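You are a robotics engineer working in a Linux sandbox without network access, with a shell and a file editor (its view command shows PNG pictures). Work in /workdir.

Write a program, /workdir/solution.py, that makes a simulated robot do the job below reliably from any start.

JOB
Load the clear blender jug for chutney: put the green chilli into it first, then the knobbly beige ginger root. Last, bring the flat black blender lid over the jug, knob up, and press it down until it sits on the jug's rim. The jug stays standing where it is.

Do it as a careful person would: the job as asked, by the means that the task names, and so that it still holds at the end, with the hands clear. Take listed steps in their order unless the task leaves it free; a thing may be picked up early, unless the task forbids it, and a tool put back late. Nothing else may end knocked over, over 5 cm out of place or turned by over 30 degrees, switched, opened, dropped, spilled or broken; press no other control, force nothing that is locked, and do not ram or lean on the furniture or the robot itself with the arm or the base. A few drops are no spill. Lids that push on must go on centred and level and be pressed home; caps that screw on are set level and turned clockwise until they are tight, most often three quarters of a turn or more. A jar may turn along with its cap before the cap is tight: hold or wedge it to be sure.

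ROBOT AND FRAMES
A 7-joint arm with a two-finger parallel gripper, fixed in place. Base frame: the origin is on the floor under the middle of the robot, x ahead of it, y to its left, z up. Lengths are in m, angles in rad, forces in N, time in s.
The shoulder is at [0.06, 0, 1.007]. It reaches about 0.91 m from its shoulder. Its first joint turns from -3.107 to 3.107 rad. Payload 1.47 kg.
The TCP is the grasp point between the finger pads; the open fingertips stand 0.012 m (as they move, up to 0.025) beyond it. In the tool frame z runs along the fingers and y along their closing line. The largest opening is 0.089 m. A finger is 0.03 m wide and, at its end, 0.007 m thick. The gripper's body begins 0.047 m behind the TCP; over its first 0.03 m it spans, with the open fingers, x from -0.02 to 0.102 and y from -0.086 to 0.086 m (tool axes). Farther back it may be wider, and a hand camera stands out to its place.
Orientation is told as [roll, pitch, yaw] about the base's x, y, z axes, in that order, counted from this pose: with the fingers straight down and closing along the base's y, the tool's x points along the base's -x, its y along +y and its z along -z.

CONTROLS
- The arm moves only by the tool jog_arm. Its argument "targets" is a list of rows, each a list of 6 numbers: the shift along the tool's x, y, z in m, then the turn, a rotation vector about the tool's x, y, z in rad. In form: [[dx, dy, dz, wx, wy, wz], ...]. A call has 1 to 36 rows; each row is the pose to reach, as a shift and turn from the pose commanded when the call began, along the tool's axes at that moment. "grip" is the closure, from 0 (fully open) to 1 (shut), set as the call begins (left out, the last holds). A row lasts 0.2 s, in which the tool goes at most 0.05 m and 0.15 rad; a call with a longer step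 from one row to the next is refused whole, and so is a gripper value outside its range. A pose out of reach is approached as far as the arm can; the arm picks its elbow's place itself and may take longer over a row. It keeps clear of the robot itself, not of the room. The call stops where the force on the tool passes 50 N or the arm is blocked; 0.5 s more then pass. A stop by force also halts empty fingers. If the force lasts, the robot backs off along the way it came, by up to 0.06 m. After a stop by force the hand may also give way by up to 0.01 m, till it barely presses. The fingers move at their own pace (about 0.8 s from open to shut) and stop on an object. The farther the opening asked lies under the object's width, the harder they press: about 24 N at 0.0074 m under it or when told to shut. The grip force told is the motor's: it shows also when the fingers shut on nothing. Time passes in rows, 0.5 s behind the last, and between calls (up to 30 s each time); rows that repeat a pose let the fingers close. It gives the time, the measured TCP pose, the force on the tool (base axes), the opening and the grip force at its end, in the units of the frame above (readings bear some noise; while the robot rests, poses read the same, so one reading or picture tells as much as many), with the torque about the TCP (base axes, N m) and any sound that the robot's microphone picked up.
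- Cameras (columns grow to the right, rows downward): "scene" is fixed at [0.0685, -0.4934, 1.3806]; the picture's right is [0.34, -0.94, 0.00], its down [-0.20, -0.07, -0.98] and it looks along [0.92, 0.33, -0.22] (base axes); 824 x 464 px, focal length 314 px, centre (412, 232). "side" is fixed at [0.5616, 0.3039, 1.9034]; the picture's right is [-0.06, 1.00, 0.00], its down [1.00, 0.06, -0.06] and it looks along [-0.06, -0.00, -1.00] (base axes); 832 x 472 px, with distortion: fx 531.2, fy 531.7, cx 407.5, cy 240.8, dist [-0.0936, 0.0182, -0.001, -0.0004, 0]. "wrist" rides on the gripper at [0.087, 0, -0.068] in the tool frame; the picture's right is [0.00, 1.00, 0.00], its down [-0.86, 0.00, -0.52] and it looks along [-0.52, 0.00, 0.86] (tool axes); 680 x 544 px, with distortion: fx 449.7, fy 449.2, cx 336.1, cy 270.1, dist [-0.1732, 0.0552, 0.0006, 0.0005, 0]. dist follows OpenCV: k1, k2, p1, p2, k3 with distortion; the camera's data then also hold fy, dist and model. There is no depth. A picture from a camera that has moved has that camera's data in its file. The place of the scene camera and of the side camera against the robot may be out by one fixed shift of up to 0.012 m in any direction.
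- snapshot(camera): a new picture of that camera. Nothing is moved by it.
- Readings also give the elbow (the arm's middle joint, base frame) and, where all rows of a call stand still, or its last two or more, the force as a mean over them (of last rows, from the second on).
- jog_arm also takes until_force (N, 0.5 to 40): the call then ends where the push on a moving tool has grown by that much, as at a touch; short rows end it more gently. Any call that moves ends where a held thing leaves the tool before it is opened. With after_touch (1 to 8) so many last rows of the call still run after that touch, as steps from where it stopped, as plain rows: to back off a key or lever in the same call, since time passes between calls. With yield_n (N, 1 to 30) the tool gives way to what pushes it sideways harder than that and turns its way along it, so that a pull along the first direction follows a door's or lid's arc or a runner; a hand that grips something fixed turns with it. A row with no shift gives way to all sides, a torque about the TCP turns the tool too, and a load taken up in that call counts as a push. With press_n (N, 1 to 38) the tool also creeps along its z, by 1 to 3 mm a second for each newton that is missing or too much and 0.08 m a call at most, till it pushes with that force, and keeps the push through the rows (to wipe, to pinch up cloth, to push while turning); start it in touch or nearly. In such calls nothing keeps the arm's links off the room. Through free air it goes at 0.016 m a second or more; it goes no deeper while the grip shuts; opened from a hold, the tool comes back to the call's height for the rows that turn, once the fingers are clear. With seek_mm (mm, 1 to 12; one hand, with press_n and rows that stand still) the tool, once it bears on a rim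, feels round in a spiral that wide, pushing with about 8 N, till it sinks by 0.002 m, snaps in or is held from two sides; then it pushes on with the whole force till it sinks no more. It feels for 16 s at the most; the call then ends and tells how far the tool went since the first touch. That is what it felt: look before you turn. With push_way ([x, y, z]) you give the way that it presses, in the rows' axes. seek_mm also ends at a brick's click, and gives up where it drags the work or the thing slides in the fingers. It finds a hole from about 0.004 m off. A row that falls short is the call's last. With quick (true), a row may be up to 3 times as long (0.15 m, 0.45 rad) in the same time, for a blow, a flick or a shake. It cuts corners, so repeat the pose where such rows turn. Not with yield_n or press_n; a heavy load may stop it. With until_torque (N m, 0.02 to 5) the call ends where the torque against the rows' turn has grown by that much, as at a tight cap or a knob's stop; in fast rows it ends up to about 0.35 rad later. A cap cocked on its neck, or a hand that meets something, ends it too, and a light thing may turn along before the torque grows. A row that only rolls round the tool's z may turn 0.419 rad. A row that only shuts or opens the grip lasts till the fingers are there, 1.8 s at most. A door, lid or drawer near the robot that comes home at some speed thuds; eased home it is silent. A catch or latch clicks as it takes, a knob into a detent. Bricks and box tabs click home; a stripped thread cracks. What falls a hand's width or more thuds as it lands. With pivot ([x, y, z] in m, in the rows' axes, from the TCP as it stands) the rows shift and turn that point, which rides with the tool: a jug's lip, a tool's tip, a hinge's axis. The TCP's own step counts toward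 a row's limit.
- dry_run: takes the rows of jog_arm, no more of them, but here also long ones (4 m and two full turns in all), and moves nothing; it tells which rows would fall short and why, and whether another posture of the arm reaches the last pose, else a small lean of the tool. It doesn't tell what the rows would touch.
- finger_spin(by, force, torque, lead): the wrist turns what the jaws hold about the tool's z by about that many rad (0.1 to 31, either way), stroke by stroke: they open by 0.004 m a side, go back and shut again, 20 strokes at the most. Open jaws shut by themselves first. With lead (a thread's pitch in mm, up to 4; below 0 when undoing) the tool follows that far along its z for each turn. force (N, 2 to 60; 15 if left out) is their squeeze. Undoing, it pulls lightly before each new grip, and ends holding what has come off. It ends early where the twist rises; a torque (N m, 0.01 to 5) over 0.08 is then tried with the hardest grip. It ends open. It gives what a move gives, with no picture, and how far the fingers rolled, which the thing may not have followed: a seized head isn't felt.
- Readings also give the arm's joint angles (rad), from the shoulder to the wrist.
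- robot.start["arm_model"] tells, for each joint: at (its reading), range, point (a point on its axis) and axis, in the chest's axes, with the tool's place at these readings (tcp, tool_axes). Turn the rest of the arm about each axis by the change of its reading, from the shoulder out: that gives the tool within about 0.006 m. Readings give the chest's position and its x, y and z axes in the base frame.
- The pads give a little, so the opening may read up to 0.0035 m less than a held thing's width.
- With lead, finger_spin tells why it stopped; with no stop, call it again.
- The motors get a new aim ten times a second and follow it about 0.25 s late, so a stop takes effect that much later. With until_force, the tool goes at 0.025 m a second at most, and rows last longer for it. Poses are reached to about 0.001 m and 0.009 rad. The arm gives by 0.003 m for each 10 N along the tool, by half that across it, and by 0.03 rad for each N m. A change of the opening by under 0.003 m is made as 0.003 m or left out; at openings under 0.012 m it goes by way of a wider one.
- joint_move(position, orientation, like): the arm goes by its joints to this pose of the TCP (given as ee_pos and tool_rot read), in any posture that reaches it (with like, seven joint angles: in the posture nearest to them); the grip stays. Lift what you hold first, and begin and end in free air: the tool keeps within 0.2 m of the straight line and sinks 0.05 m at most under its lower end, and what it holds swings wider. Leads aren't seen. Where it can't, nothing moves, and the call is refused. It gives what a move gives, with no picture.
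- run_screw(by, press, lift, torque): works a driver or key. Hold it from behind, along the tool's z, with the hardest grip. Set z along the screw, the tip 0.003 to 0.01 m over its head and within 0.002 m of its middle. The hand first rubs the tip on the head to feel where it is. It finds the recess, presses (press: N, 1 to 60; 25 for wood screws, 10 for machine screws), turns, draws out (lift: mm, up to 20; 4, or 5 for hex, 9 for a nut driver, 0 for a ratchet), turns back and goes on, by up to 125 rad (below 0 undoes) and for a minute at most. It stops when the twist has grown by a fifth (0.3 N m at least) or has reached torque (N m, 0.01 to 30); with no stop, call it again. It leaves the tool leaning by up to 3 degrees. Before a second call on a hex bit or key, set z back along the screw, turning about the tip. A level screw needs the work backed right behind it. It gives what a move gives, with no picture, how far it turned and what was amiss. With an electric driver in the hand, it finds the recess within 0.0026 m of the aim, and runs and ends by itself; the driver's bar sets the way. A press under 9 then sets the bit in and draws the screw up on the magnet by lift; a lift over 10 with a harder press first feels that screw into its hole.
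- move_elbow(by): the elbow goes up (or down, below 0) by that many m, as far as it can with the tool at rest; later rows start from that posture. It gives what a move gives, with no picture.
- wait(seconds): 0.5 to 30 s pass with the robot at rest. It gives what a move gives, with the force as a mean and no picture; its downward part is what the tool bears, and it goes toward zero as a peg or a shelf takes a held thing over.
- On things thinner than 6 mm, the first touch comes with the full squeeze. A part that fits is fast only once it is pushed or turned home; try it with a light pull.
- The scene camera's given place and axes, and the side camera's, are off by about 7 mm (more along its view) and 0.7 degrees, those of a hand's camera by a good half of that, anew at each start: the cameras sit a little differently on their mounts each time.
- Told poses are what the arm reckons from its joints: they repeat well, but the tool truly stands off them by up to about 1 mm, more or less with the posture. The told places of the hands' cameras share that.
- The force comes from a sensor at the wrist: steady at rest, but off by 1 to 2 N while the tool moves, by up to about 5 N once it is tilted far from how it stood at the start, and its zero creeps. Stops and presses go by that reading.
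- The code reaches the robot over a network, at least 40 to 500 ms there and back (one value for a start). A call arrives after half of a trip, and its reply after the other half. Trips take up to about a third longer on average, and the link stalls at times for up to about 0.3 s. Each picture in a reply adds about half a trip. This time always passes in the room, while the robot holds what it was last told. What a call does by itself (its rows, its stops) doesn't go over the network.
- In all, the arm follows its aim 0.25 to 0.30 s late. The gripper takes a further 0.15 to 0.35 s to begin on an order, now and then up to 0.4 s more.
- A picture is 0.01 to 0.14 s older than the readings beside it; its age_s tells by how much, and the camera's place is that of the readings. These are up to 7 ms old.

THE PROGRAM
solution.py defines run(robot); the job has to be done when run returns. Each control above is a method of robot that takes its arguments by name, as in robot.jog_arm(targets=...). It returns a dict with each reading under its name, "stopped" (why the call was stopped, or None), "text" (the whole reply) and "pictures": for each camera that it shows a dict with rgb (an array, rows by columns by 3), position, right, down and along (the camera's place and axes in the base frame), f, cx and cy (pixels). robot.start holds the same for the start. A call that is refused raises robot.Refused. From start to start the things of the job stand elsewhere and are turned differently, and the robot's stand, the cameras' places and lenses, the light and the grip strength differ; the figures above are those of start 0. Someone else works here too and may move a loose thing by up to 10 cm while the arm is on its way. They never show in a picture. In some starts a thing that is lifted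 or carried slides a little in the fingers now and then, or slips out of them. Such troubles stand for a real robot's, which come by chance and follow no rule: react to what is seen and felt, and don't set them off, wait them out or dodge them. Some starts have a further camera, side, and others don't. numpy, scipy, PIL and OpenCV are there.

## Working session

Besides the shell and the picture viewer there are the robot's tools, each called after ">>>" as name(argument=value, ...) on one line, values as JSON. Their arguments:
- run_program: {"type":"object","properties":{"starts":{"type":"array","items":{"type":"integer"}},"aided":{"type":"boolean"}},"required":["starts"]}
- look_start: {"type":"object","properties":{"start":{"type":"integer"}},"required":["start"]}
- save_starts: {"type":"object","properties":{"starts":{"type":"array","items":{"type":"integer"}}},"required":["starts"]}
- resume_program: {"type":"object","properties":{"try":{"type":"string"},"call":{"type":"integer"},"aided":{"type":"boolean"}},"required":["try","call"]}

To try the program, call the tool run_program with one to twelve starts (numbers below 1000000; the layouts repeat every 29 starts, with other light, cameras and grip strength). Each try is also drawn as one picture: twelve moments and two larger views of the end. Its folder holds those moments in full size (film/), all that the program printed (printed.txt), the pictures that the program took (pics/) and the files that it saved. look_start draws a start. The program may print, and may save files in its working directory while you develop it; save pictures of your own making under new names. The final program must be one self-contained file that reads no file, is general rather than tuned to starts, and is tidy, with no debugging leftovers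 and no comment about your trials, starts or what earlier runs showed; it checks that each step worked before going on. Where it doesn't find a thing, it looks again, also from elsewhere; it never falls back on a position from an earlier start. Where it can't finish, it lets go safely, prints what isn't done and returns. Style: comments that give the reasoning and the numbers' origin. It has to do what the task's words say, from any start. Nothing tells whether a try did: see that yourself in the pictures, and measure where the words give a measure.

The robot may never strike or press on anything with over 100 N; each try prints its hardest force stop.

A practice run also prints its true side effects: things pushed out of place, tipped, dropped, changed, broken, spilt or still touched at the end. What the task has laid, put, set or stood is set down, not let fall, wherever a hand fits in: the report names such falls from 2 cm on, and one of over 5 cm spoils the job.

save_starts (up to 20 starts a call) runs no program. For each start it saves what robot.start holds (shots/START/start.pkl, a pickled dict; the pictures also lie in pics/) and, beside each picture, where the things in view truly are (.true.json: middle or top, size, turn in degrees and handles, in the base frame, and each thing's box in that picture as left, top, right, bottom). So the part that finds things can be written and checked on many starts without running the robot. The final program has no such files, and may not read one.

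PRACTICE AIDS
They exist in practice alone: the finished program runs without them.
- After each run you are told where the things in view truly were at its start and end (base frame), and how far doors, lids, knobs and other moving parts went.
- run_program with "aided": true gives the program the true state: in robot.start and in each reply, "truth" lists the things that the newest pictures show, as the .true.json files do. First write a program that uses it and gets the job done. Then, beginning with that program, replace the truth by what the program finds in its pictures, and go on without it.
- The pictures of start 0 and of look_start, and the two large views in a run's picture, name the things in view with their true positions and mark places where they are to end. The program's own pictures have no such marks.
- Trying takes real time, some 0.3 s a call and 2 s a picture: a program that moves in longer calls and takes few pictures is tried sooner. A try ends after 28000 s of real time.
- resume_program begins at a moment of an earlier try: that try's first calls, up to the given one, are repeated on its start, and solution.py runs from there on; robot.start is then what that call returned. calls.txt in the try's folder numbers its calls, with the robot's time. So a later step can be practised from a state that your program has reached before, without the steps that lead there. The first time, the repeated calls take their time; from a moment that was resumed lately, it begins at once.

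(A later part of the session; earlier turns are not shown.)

View /workdir/v/m.png

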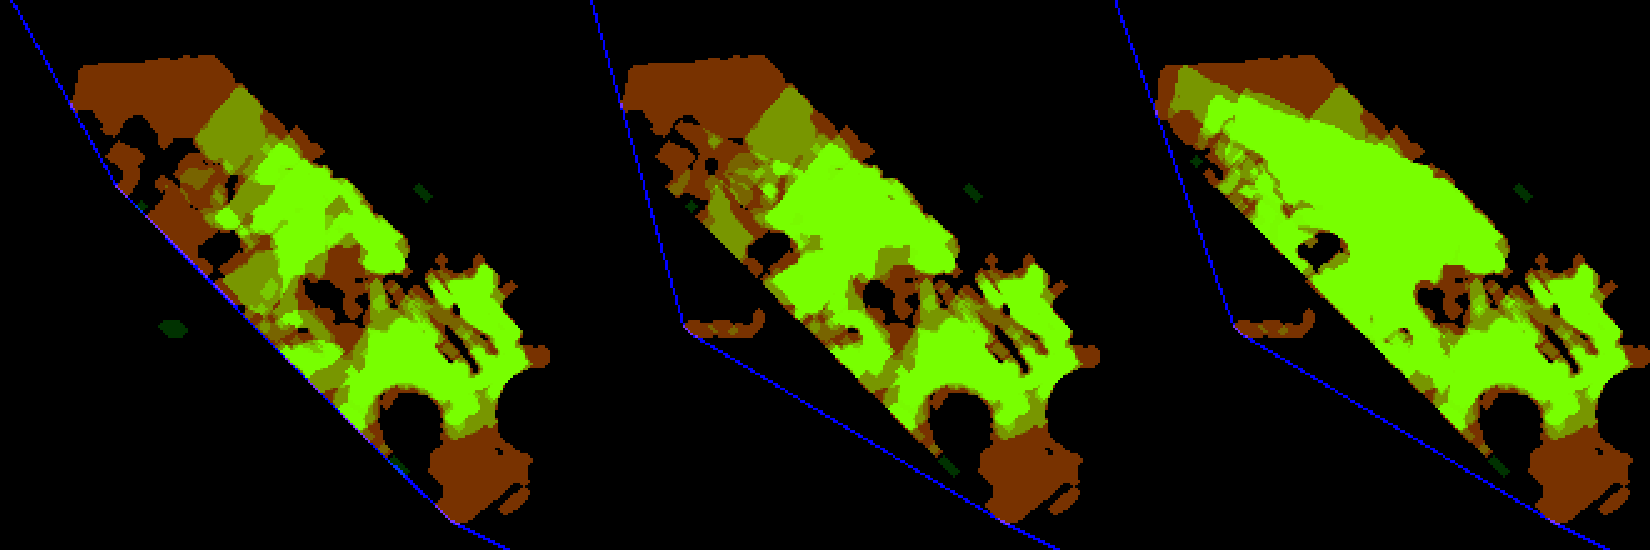

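```bash
cd /workdir && wc -l dev/core.py && sed -n 1,330p dev/core.py
```

```text
1729 dev/core.py
"""Load the blender jug: the chilli goes in, then the ginger, then the lid is pressed on.

Everything is found with the wrist camera, the only one that can be brought close.  A survey
calibrates that camera and maps the worktop; every thing is looked at again right before the
hand acts on it, and every step is checked by finger gap, touch and picture.

A pose is [x, y, z, roll, lean, heading]: heading is the compass direction of the hand's camera
side, lean swings the fingers toward that side, roll swings them along their closing line.
"""
import copy
import itertools
from collections import namedtuple

import cv2
import numpy as np
from scipy import ndimage
from scipy.optimize import least_squares
from scipy.spatial import ConvexHull, cKDTree
from scipy.spatial.transform import Rotation

# ---- The things' shapes (m), measured in rectified wrist pictures -------------------------------
# Circles that show as edges: (radius, height over the thing's foot, weight in the match).
JUG_RINGS = ((0.0295, 0.028, 1.0),      # steel hub
             (0.047, 0.022, 0.7),       # black foot
             (0.059, 0.062, 0.5),       # where the bowl turns into the wall
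             (0.0695, 0.205, 1.0),      # rim, outside
             (0.0665, 0.205, 0.5))      # rim, inside
LID_RINGS = ((0.072, 0.0215, 1.0),      # edge
             (0.024, 0.035, 0.7))       # knob
LID_PLUG_RING = ((0.060, 0.039, 1.0),)  # shows when the lid lies upside down
JUG_MATCH = 0.27            # a part of the jug matches its rings by 0.3 or more, other things by less
JUG_HEIGHT = 0.205
JUG_WALL = ((0.022, 0.032, 0.062, 0.205), (0.047, 0.051, 0.059, 0.0695))    # heights, radii
# The handle's middle line as (distance from the jug's axis, height), and its tube's radius.
HANDLE = np.array([(0.072, 0.177), (0.098, 0.173), (0.109, 0.158), (0.109, 0.100),
                   (0.100, 0.088), (0.072, 0.072)])
HANDLE_TUBE = 0.0085
LID_RADIUS, LID_HEIGHT = 0.073, 0.039
LID_SHOULDER = 0.0245       # the lid's top beside the knob, over its foot
LID_PLUG = 0.012            # how deep the plug under the lid sinks into the jug
KNOB = 0.050                # the knob's width between the pads
# Per food: its thickness, its area (m^2) and length from above, how steeply it is held over the jug
# and whether it is tender.  The chilli is as long as the jug is wide, so it would jam if it went in
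# level, and it is hollow, so the jaws' full 20 to 30 N may crush it.
FOODS = {"chilli": dict(thick=0.015, area=15.5e-4, length=0.112, slope=0.75, tender=True),
         "ginger": dict(thick=0.026, area=38.5e-4, length=0.097, slope=0.35, tender=False)}
GLOSS = 0.007               # how wide a lamp's white reflection is on the chilli
UTENSIL = 0.03              # how high the utensils on the worktop lie
STOVE = 0.17                # how high the stove stands with what is on it

# ---- The hand (tool frame), from the robot's description and pictures of it ---------------------
FULL_GAP = 0.089
CAMERA = np.array([0.087, 0.0, -0.068])
CAMERA_TILT = 0.544         # at this lean the camera looks straight down: atan(0.52 / 0.86)
FINGERS_DOWN = np.diag([-1.0, 1.0, -1.0])
UP = np.array([0.0, 0.0, 1.0])
EYE = 0.40                  # m; with the camera so high, the fingertips stay 0.07 m over the jug
MARGINS = (0.025, 0.01)     # m kept from the jug, and from other tall things, which are mapped too large
ROW = (0.04, 0.125)         # m and rad per row, a fifth under the robot's limits
TOUCH = 3.5                 # N; a moving tool's force reading is off by up to 2 N
SKIM = 0.0015               # m between fingertips and worktop, whose height is known to 1 mm
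ATTEMPTS = 24               # per thing; enough even if every other carry slips
PRESS = 15.0                # N; firm, yet its sideways part stays too small to shove the jug
DETOUR = 3.0                # the cost of not taking a food at once; sound grasps cost less

# A way to take a food: the hand's pose and opening, the food's width there, how far a utensil is in
# the fingers' way, and whether the grip is a makeshift that only serves to draw it into the open.
Grasp = namedtuple("Grasp", "pose gap width in_way makeshift")
# A way to push a food: the hand's pose behind it, its opening, and its shift from there.
Push = namedtuple("Push", "pose gap shift")


class Setback(Exception):
    """A step went wrong in a way that looking again and retrying may mend."""


class GiveUp(Exception):
    """The job can't be finished."""


# ==== Geometry ===================================================================================

def wrap(angle):
    return (angle + np.pi) % (2 * np.pi) - np.pi


def compass(angle):
    return np.array([np.cos(angle), np.sin(angle), 0.0])


def at_height(places, z):
    """Points (x, y) of a plan, put on the level z."""
    return np.concatenate([places, np.full(places.shape[:-1] + (1,), z)], -1)


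def direction(start, end):
    return np.arctan2(end[1] - start[1], end[0] - start[0])


def axes_of(pose):
    """The tool's axes as columns; takes one pose or an array of them."""
    angles = np.asarray(pose)[..., 3:] + [0, 0, np.pi]
    return Rotation.from_euler("xyz", angles).as_matrix() @ FINGERS_DOWN


def tipped(pose, pivot, normal):
    """The pose turned about the pivot by the least turn that takes the vertical to the normal."""
    axis = np.cross(UP, normal)
    turn = Rotation.from_rotvec(axis * tilt_of(normal) / (np.linalg.norm(axis) + 1e-12)).as_matrix()
    roll, lean, yaw = Rotation.from_matrix(turn @ axes_of(pose) @ FINGERS_DOWN).as_euler("xyz")
    return np.r_[pivot + turn @ (pose[:3] - pivot), roll, lean, pose[5] + wrap(yaw - np.pi - pose[5])]


def moved(pose, shift):
    return np.concatenate([pose[..., :3] + shift, pose[..., 3:]], -1)


def backed(pose, by=0.05):
    """The pose drawn back along the fingers."""
    return moved(pose, -by * axes_of(pose)[..., 2])


def steps(way, shift, turn):
    """Poses along straight legs through the given ones, at most so far apart."""
    out = []
    for a, b in zip(way, way[1:]):
        n = max(np.linalg.norm((b - a)[:3]) / shift, np.abs((b - a)[3:]).sum() / turn, 1)
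        out += list(np.linspace(a, b, int(np.ceil(n)) + 1)[1:])
    return np.array(out)


def tip_reach(gap):
    """How far the fingertips stand beyond the TCP: they ride on links of 0.055 m, which gives
    the described 0.012 m when open and 0.025 m at the most."""
    return np.sqrt(0.055 ** 2 - (gap / 2 - 0.009) ** 2) - 0.030


def hand_spheres(gap):
    """Spheres (x, y, z, radius) that fill the hand at this opening."""
    tip, half = tip_reach(gap), gap / 2
    rods = [((0.037, 0, -0.125, 0.006), (0.093, 0, -0.083, 0.006)),        # camera's stalk
            ((0.093, 0, -0.083, 0.021), (0.093, 0, -0.083, 0.021)),        # camera
            ((-0.040, 0, -0.090, 0.022), (-0.040, 0, -0.106, 0.022)),      # box opposite to it
            ((0, 0, -0.150, 0.046), (0, 0, -0.280, 0.046))]                # wrist
    for side in (-1, 1):
        for x in (-0.0115, 0, 0.0115):                                     # finger
            rods += [((x, side * (half + 0.0035), tip - 0.0035, 0.0035),
                      (x, side * (half + 0.0035), tip - 0.015, 0.0035)),
                     ((x * 0.8, side * (half + 0.006), tip - 0.020, 0.006),
                      (x * 0.7, side * (half + 0.009), tip - 0.046, 0.009))]
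        elbow = (0, side * (0.046 + 0.38 * gap), -0.024 - 0.51 * gap, 0.008)
        rods += [((0, side * (half + 0.012), tip - 0.046, 0.008), elbow),  # knuckles
                 (elbow, (0, side * 0.040, -0.085, 0.008))]
        for x, y in itertools.product((-1, 1), (0.013, 0.039)):            # body
            rods.append(((x * 0.012, side * y, -0.059, 0.013), (x * 0.023, side * y * 0.8, -0.140, 0.016)))
    out = []
    for a, b in np.array(rods, float):
        out += list(np.linspace(a, b, int(np.linalg.norm((b - a)[:3]) / a[3]) + 2))
    return np.array(out)


def handle_line(foot, angle, count=40):
    """Points along the middle of the jug's handle, for one direction of it or several."""
    run_ = np.r_[0, np.cumsum(np.linalg.norm(np.diff(HANDLE, axis=0), axis=1))]
    at = np.linspace(0, run_[-1], count)
    out, height = np.interp(at, run_, HANDLE[:, 0]), np.interp(at, run_, HANDLE[:, 1])
    angle = np.asarray(angle)[..., None]
    return foot + np.stack(np.broadcast_arrays(out * np.cos(angle), out * np.sin(angle), height), -1)


def circles(feet, normals, radius, height, count=120):
    """One circle of points about each foot, square to its normal: (feet, count, 3)."""
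    u = np.cross(normals, [0.6, 0.8, 0.0])
    u /= np.linalg.norm(u, axis=-1, keepdims=True)
    v = np.cross(normals, u)
    t = np.linspace(0, 2 * np.pi, count, endpoint=False)[:, None]
    return (feet + height * normals)[:, None] + radius * (np.cos(t) * u[:, None] + np.sin(t) * v[:, None])


def beside_and_over(beside, over):
    """The distance from an upright cylinder, given how far a point is beside it and over it."""
    return np.where((beside > 0) & (over > 0), np.hypot(beside, over), np.maximum(beside, over))


def tilt_of(normal):
    return float(np.arccos(np.clip(normal[2], -1, 1)))


# ==== Pictures ===================================================================================

class View:
    """A wrist picture with its camera, and a mask of the pixels that the hand leaves free."""

    def __init__(self, picture, pose, gap, mount):
        self.rgb = np.ascontiguousarray(picture["rgb"])
        self.height, self.width = self.rgb.shape[:2]
        self.told_at = np.array(picture["position"], float)
        told = np.column_stack([picture["right"], picture["down"], picture["along"]])
        self.told_axes = Rotation.from_matrix(told).as_matrix()
        self.K = np.array([[picture["f"], 0, picture["cx"]],
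                           [0, picture.get("fy", picture["f"]), picture["cy"]], [0, 0, 1]], float)
        self.dist = np.array(picture.get("dist", np.zeros(5)), float)
        self.pose, self.gap = pose, gap
        # In log brightness, an edge on the black things counts as much as one on the floor.
        self.log = np.log(cv2.GaussianBlur(self.rgb.astype(np.float32).mean(2), (0, 0), 0.7) + 8)
        self.remount(mount)

    def remount(self, mount):
        """Correct the told place by the mount's error: a turn and a shift in the camera's axes."""
        self.axes = self.told_axes @ Rotation.from_rotvec(mount[:3]).as_matrix()
        self.at = self.told_at + self.told_axes @ mount[3:6]
        self.free = np.ones((self.height, self.width), bool)
        tip, tool = tip_reach(self.gap), axes_of(self.pose)
        for side in (-1, 1):
            # A finger and its knuckle as two boxes, 0.003 m larger than they are.
            for thick, end, back in ((0.015, tip + 0.003, -0.03), (0.043, tip - 0.038, -0.045)):
                box = itertools.product((-0.018, 0.018), side * (self.gap / 2 + np.array([-0.003, thick])),
                                        (end, back))
                self.hide(self.pose[:3] + np.array(list(box)) @ tool.T)

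    def hide(self, points):
        """Mask out what the hull of these points covers."""
        mask = self.free.astype(np.uint8)
        cv2.fillConvexPoly(mask, cv2.convexHull(self.project(points).astype(np.int32)), 0)
        self.free, self.fields = mask > 0, {}

    def without(self, mask):
        """A copy of the view in which these pixels, and the edges round them, don't count."""
        view = copy.copy(self)
        view.free, view.fields = self.free & ~ndimage.binary_dilation(mask, iterations=3), {}
        return view

    def project(self, points):
        local = (points - self.at) @ self.axes
        depth = np.maximum(local[..., 2], 1e-3)
        x, y = local[..., 0] / depth, local[..., 1] / depth
        k1, k2, p1, p2, k3 = self.dist
        r2 = np.minimum(x * x + y * y, 1.5)     # the lens model only holds within the picture
        k = 1 + r2 * (k1 + r2 * (k2 + r2 * k3))
        u = self.K[0, 0] * (x * k + 2 * p1 * x * y + p2 * (r2 + 2 * x * x)) + self.K[0, 2]
        v = self.K[1, 1] * (y * k + 2 * p2 * x * y + p1 * (r2 + 2 * y * y)) + self.K[1, 2]
        return np.clip(np.stack([u, v], -1), -5000, 5000).astype(np.float32)

    def rays(self, pixels):
        """The pixels' directions in the camera's axes."""
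        flat = cv2.undistortPointsIter(np.array(pixels, float).reshape(-1, 1, 2), self.K, self.dist, None, None,
                                       (cv2.TERM_CRITERIA_COUNT, 20, 0)).reshape(-1, 2)
        return np.c_[flat, np.ones(len(flat))]

    def on_level(self, pixels, z):
        way = self.rays(pixels) @ self.axes.T
        return self.at + way * ((z - self.at[2]) / np.minimum(way[:, 2], -1e-6))[:, None]

    def read(self, mask, pixels):
        """A mask's values at these pixels; False outside the picture."""
        u, v = np.rint(pixels[..., 0]).astype(int), np.rint(pixels[..., 1]).astype(int)
        inside = (u >= 2) & (v >= 2) & (u < self.width - 2) & (v < self.height - 2)
        return inside & mask[np.clip(v, 0, self.height - 1), np.clip(u, 0, self.width - 1)]

    def sees(self, pixels):
        return self.read(self.free, pixels)

    def plan(self, image, grid, z):
        """The image as a plan of the level z, and where that plan is valid."""
        pixels = self.project(at_height(grid, z))
        return cv2.remap(image, pixels, None, cv2.INTER_LINEAR, borderMode=cv2.BORDER_REPLICATE), self.sees(pixels)

    def agreement(self, pixels, tangents, blur=0):
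        """How well the picture's edges run along the tangents: 1 along, -1 across, 0 on average
        in noise.  Strength hardly counts, so the jug's faint rim weighs as much as its hub."""
        if blur not in self.fields:
            image = cv2.GaussianBlur(self.log, (0, 0), blur) if blur else self.log
            self.fields[blur] = np.dstack(edge_field(image, 0.012 / (1 + blur), self.free))
        field = cv2.remap(self.fields[blur], pixels, None, cv2.INTER_LINEAR)
        x, y = tangents[..., 0], tangents[..., 1]
        return (field[..., 0] * (y * y - x * x) - 2 * field[..., 1] * x * y) / (x * x + y * y + 1e-12)


def edge_field(image, grain, valid):
    """Cosine and sine of twice the gradient's direction, fading out under the grain's level."""
    gx, gy = cv2.Sobel(image, cv2.CV_32F, 1, 0) / 8, cv2.Sobel(image, cv2.CV_32F, 0, 1) / 8
    scale = (valid / (gx * gx + gy * gy + grain ** 2)).astype(np.float32)
    return (gx * gx - gy * gy) * scale, 2 * gx * gy * scale


def bridged(mask, width):
    """The mask with all gaps filled that are narrower than so many pixels."""
    disc = cv2.getStructuringElement(cv2.MORPH_ELLIPSE, (int(width) | 1,) * 2)
    return cv2.morphologyEx(mask.astype(np.uint8), cv2.MORPH_CLOSE, disc)


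def plan_grid(centre, half, cell):
    line = np.arange(-half, half, cell)
    return np.dstack(np.meshgrid(centre[0] + line, centre[1] + line))


def calibrate(views):
    """The camera mount's error and the worktop's height, from features shared by the views.

    The told mount is off by about 4 mm and 0.4 degrees, and the lid has only 4 mm of play.  The
    right mount makes the rays to a feature meet, and most features lie on one level: the worktop.
    """
    sift = cv2.SIFT_create(3000, contrastThreshold=0.015)
    features = []
    for view in views:
        grey = (16 * np.sqrt(view.rgb.mean(2))).astype(np.uint8)       # lifts the dark speckle
        points, marks = sift.detectAndCompute(grey, view.free.astype(np.uint8))
        features.append((view.rays([p.pt for p in points]), marks) if len(points) > 10 else None)
    pairs = []
    for (i, a), (j, b) in itertools.combinations([f for f in enumerate(features) if f[1]], 2):
        for best, second in cv2.BFMatcher().knnMatch(a[1], b[1], k=2):
            if best.distance < 0.8 * second.distance:
                pairs.append((i, j, a[0][best.queryIdx], b[0][best.trainIdx]))
    if len(pairs) < 200:
        raise Setback("the pictures share too few features")
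    first, second, ray_a, ray_b = map(np.array, zip(*pairs))
    told_at, told_axes = np.array([v.told_at for v in views]), np.array([v.told_axes for v in views])

    def meet(x):
        """Per pair: height and range where the rays pass, by how much they miss each other, and
        how far apart they hit the level x[6]."""
        at, axes = told_at + told_axes @ x[3:6], told_axes @ Rotation.from_rotvec(x[:3]).as_matrix()
        a, b = np.einsum("nij,nj->ni", axes[first], ray_a), np.einsum("nij,nj->ni", axes[second], ray_b)
        base, across = at[second] - at[first], np.cross(a, b)
        size = np.linalg.norm(across, axis=1) + 1e-9
        reach = (np.cross(base, b) * across).sum(1) / size ** 2
        hits = [at[k] + ray * ((x[6] - at[k, 2]) / ray[:, 2])[:, None] for k, ray in ((first, a), (second, b))]
        return at[first, 2] + reach * a[:, 2], reach, (base * across).sum(1) / size, (hits[0] - hits[1])[:, :2]

    x = np.zeros(7)
```

```bash
cd /workdir && cat dev/t20.py && cat dev/ed.py && cat dev/rec.py && cat dev/wrap.py && cat dev/hook_cramp.py
```

```text
from rec import *
import re
C=core(); src=open('core.py').read()
d='046_start83'; r,job=surveyed(d,C); job.low_things=[]; [job.spot(n,job.views) for n in ('lid','chilli','ginger')]
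k=[i+1 for i,l in enumerate(r['log']) if l[0]=='snapshot']
import sys
ns=[int(a) for a in sys.argv[1:]]
vs=[view(C,r,job,n) for n in ns]
import inspect
code=inspect.getsource(C.map_worktop).replace("    sides = ConvexHull","    KEEP.update(locals())\n    sides = ConvexHull").replace("        bare[[i, j]] |=","        KEEP['votes']=KEEP.get('votes',0)+ndimage.binary_opening(alike > 0.5, iterations=2)\n        bare[[i, j]] |=")
C.KEEP={}; exec(code,C.__dict__)
ims=[]
for views in (job.views,job.views+vs[:1],job.views+vs):
    C.KEEP.clear(); edge,tall=C.map_worktop(views,job.top,(np.array([0.21,0.43,0.8])+job.jug)/2,job.arm.shoulder,job.low_things)
    K=C.KEEP; im=np.zeros(K['worktop'].shape+(3,),np.uint8); im[...,1]=np.minimum(K['votes']*50,255); im[...,0]=K['worktop']*120; im[...,2]=(abs(C.inset(edge,K['grid']))<0.003)*255
    print(C.inset(edge,np.array([0.127,0.423]))); ims.append(cv2.resize(im[::-1],None,fx=2.5,fy=2.5,interpolation=0))
grid(ims,'m.png',3,1.0)
"""tiny edit helper: replace a def/method by name or exact text"""
import re
P='/workdir/dev/core.py'
def rd(): return open(P).read()
def sub(a,b,n=1):
    s=rd(); assert s.count(a)==n,(s.count(a),a); open(P,'w').write(s.replace(a,b))
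def fn(name,new):
    s=rd(); m=list(re.finditer(r'^( *)def %s\('%name,s,re.M)); m=[x for x in m if len(x.group(1))<=4]; assert len(m)==1,(name,len(m)); m=m[0]
    ind=len(m.group(1)); lines=s[m.start():].split('\n'); k=1
    while k<len(lines) and (not lines[k].strip() or len(lines[k])-len(lines[k].lstrip())>ind): k+=1
    while not lines[k-1].strip(): k-=1
    rest=lines[k:]
    if not new.strip():
        while rest and not rest[0].strip(): rest.pop(0)
        open(P,'w').write(s[:m.start()]+'\n'.join(rest)); return
    open(P,'w').write(s[:m.start()]+new.strip('\n')+'\n'+'\n'.join(rest))
import pickle,glob,sys,numpy as np
def load(d): return pickle.load(open('/workdir/runs/%s/rec.pkl'%d,'rb'))
import cv2
sys.path.insert(0,'/workdir')
def pic(r,n): return r['log'][n-1][2]['pictures']['wrist']
def show(items,out,cols=3,scale=0.75):
    ims=[]
    for d,n in items:
        im=pic(load(d) if isinstance(d,str) else d,n)['rgb'].copy()
        im=np.ascontiguousarray((255*(im/255.)**0.7).astype(np.uint8))
        cv2.putText(im,'%s %d'%(d if isinstance(d,str) else '',n),(5,20),0,0.7,(255,255,0),2); ims.append(im)
    grid(ims,out,cols,scale)
def grid(ims,out,cols=3,scale=0.75):
    ims=[cv2.resize(i,None,fx=scale,fy=scale,interpolation=cv2.INTER_AREA) for i in ims]
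    while len(ims)%cols: ims.append(np.zeros_like(ims[0]))
    cv2.imwrite('/workdir/v/'+out,np.vstack([np.hstack(ims[i:i+cols]) for i in range(0,len(ims),cols)])[...,::-1])
import importlib.util
def core():
    sp=importlib.util.spec_from_file_location('core','/workdir/dev/core.py'); m=importlib.util.module_from_spec(sp); sp.loader.exec_module(m); return m
class Refused(Exception): pass
class Replay:
    """feeds recorded replies to the program"""
    Refused=Refused
    def __init__(s,r): s.start=r['start']; s.log=r['log']; s.n=0
    def __getattr__(s,name):
        def call(**kw):
            n,k,rep=s.log[s.n]; s.n+=1
            assert n==name,(s.n,n,name)
            if isinstance(rep,str): raise Refused(rep)
            return rep
        return call
def surveyed(d,C):
    """a Job after the survey of this run (cached)"""
    import os
    r=load(d); rb=Replay(r); job=C.Job(rb); f='/workdir/runs/%s/survey.pkl'%d
    if os.path.exists(f):
        job.__dict__.update(pickle.load(open(f,'rb'))); job.views=[view(C,r,job,i+1) for i,l in enumerate(r['log']) if l[0]=='snapshot' and i<17]
    else:
        job.survey(0); pickle.dump({k:getattr(job,k) for k in ('mount','top','grey','jug','handle','places')},open(f,'wb'))
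    return r,job
def view(C,r,job,n):
    k=n-2
    while isinstance(r['log'][k][2],str) or 'ee_pos' not in r['log'][k][2]: k-=1
    job.arm.note(r['log'][k][2])
    return C.View(pic(r,n),job.arm.pose,job.arm.gap,job.mount)
def truth(r,n,name):
    for t in r['log'][n-1][2].get('truth') or []:
        if t['name']==name: return t
class Stop(BaseException): pass
def state(d,upto,hook=None,src='/workdir/dev/core.py'):
    """the Job's fields just after call upto of that run (cached); needs the code that made the run"""
    import os,types
    f='/workdir/runs/%s/state%d.pkl'%(d,upto); r=load(d)
    if not os.path.exists(f):
        m=types.ModuleType('m'); exec(open(src).read()+(open(hook).read() if hook else ''),m.__dict__); m.print=lambda *a:None
        r2=dict(r); r2['log']=r['log'][:upto]+[('stop',0,0)]; rb=Replay(r2); rb.truth={}; job=m.Job(rb); m.Job=lambda robot:job
        try: m.run(rb)
        except (AssertionError,TypeError) as e: assert rb.n>=upto,(rb.n,e)
        pickle.dump({k:v for k,v in job.__dict__.items() if k not in('robot','arm','views')},open(f,'wb'))
    C=core(); r,job=surveyed(d,C); job.__dict__.update(pickle.load(open(f,'rb')))
    k=upto-1
    while isinstance(r['log'][k][2],str) or 'ee_pos' not in r['log'][k][2]: k-=1
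    job.arm.note(r['log'][k][2])
    class Fake:
        Refused=Refused
        def dry_run(s,**k): return {}
    job.arm.robot=Fake()
    return C,r,job


# ---- development wrapper
import pickle as _pk, traceback as _tb, builtins as _bi
_run = run
class _Rec:
    def __init__(s, r):
        s.r = r; s.start = r.start; s.Refused = r.Refused; s.log = []; s.truth = {}; s.n = 0; s.t = 0
        s.see(r.start)
    def see(s, rep):
        s.t = rep.get('time', s.t)
        for t in rep.get('truth') or []:
            if t['name'] in ('chilli', 'ginger root', 'blender lid', 'blender jug'):
                s.truth[t['name']] = t
    def __getattr__(s, name):
        def call(**kw):
            s.n += 1
            try: rep = getattr(s.r, name)(**kw)
            except s.r.Refused as e:
                s.log.append((name, kw, str(e))); s.f.write('%d %s REFUSED %s\n' % (s.n, name, e)); raise
            s.log.append((name, kw, rep)); s.see(rep)
            k = {a: (len(b) if a == 'targets' else b) for a, b in kw.items() if a not in ('like', 'push_way', 'camera', 'position', 'orientation')}
            tr = ' '.join('%s%s/%s/%s' % (t['name'].split()[-1][:3] if t['name'] != 'ginger root' else 'gin', t['centre'], t['yaw'], t['tilt']) for t in rep.get('truth') or [] if t['name'] in s.truth) if name == 'snapshot' else ''
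            txt = '' if name == 'snapshot' else rep['text'][:200] if name == 'dry_run' else '%s %s %s F%s gap %s q%s %s %s' % (rep['time'], rep['ee_pos'], rep['tool_rot'], rep['force'], rep['finger_gap'], [round(x, 1) for x in rep['joint angles']], (rep['stopped'] or '')[:110], rep.get('heard', ''))
            s.f.write(('%d %s %s %s %s' % (s.n, name[:4], k or '', txt, tr)).replace(', ', ',') + '\n'); s.f.flush()
            return rep
        return call
def run(robot):
    global print
    rec = _Rec(robot); rec.f = open('log.txt', 'w')
    def print(*a):
        rec.f.write('>>> ' + ' '.join(map(str, a)) + '\n')
        if str(a[0]).startswith(('done', 'stopped')): _bi.print(*a)
    try: _run(rec)
    except Exception:
        rec.f.write(_tb.format_exc()); raise
    finally:
        rec.f.close(); _pk.dump(dict(start=robot.start, log=rec.log), open('rec.pkl', 'wb'))

# ---- dev hook: shove a food into cramped places, then take it again
NAME, TRIALS, SPREAD = "ginger", 5, 0.11
_choose = Job.choose
def _choose2(self, options, above):
    p = _choose(self, options, above)
    if isinstance(p, (Grasp, Push)):
        best = [min([c for c, o in options if isinstance(o, k)], default=99) for k in (Grasp, Push)]
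        at = self.places[NAME]
        print("PLAN", np.round(at[:2], 3), "dj %.3f dt %.3f cr %.1f" % (np.linalg.norm((at - self.jug)[:2]), self.from_tall(at), self.crowding(at)),
              type(p).__name__, "%.1f/%.1f" % tuple(best), np.round(p.pose[3:], 2), [np.round(a * 1.0, 3).tolist() for a in p[1:]])
    return p
def run(robot):
    job = Job(robot); job.get_ready(); arm = job.arm
    rng = np.random.default_rng(int(1e7 * job.top))
    home = None
    for trial in range(TRIALS):
        Job.choose = _choose
        try:
            food = job.locate_food(NAME)
            home = food.middle if home is None else home
            job.map_round(food.middle, [food.view, *job.look_round(food.middle)])
            low = cKDTree(low_clutter(food, job.grey, job.top))
            ts = home + np.c_[rng.uniform(-SPREAD, SPREAD, (400, 2)), np.zeros(400)]
            def fine(t):
                sw = food.outline[::5] + np.linspace(0, 1, 6)[:, None, None] * (t - food.middle)
                return (np.linalg.norm(t - home) < SPREAD and np.linalg.norm(t - food.middle) > 0.02 and job.from_things(sw).min() > 0.003 and job.from_tall(t) > 0.022
                        and inset(job.edge, t) > 0.06 and arm.distance(t) < 0.75 and low.query(sw[-1])[0].min() > 0.002)
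            ts = np.array([t for t in ts if fine(t)])
            t = ts[np.argmax(job.crowding(ts) + rng.uniform(0, 2, len(ts)))]
            job.slides = lambda *a: [(0, t - food.middle)]
            plan = job.choose(job.plan_pushes(food, low, []), backed)
            del job.slides
            arm.set_gap(0); job.go(backed(plan.pose)); arm.settle(backed(plan.pose)); job.push_clear(food, plan)
            print("SHOVED", np.round(food.middle[:2], 3), "to", np.round(t[:2], 3))
        except Setback as s:
            print("SHOVE FAILED", s); job.__dict__.pop("slides", None)
        Job.choose = _choose2
        tried = []
        for k in range(12):
            try:
                job.take_food(NAME, tried)
                pose, gap = job.taken_at
                job.go(job.lifted(arm.pose))
                print("TAKEN after", k + 1)
                mid = pose[:3] + axes_of(pose) @ job.load[:, :3].mean(0)
                Job.choose = _choose
                opts = []
                for turn in rng.uniform(-3, 3, 30):
                    p = np.r_[home + Rotation.from_rotvec(turn * UP).apply(pose[:3] - mid) + UP * (mid[2] - home[2]), pose[3:5], arm.heading_at(home, pose[5] + turn)]
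                    if job.strain([p[None], backed(p)[None]], gap)[0] < 3: opts.append(p)
                if opts: job.taken_at = opts[0], gap
                job.let_go()
                break
            except Setback as s:
                print(s); job.let_go()
        else:
            print("NOT TAKEN"); break
    job.withdraw()
```

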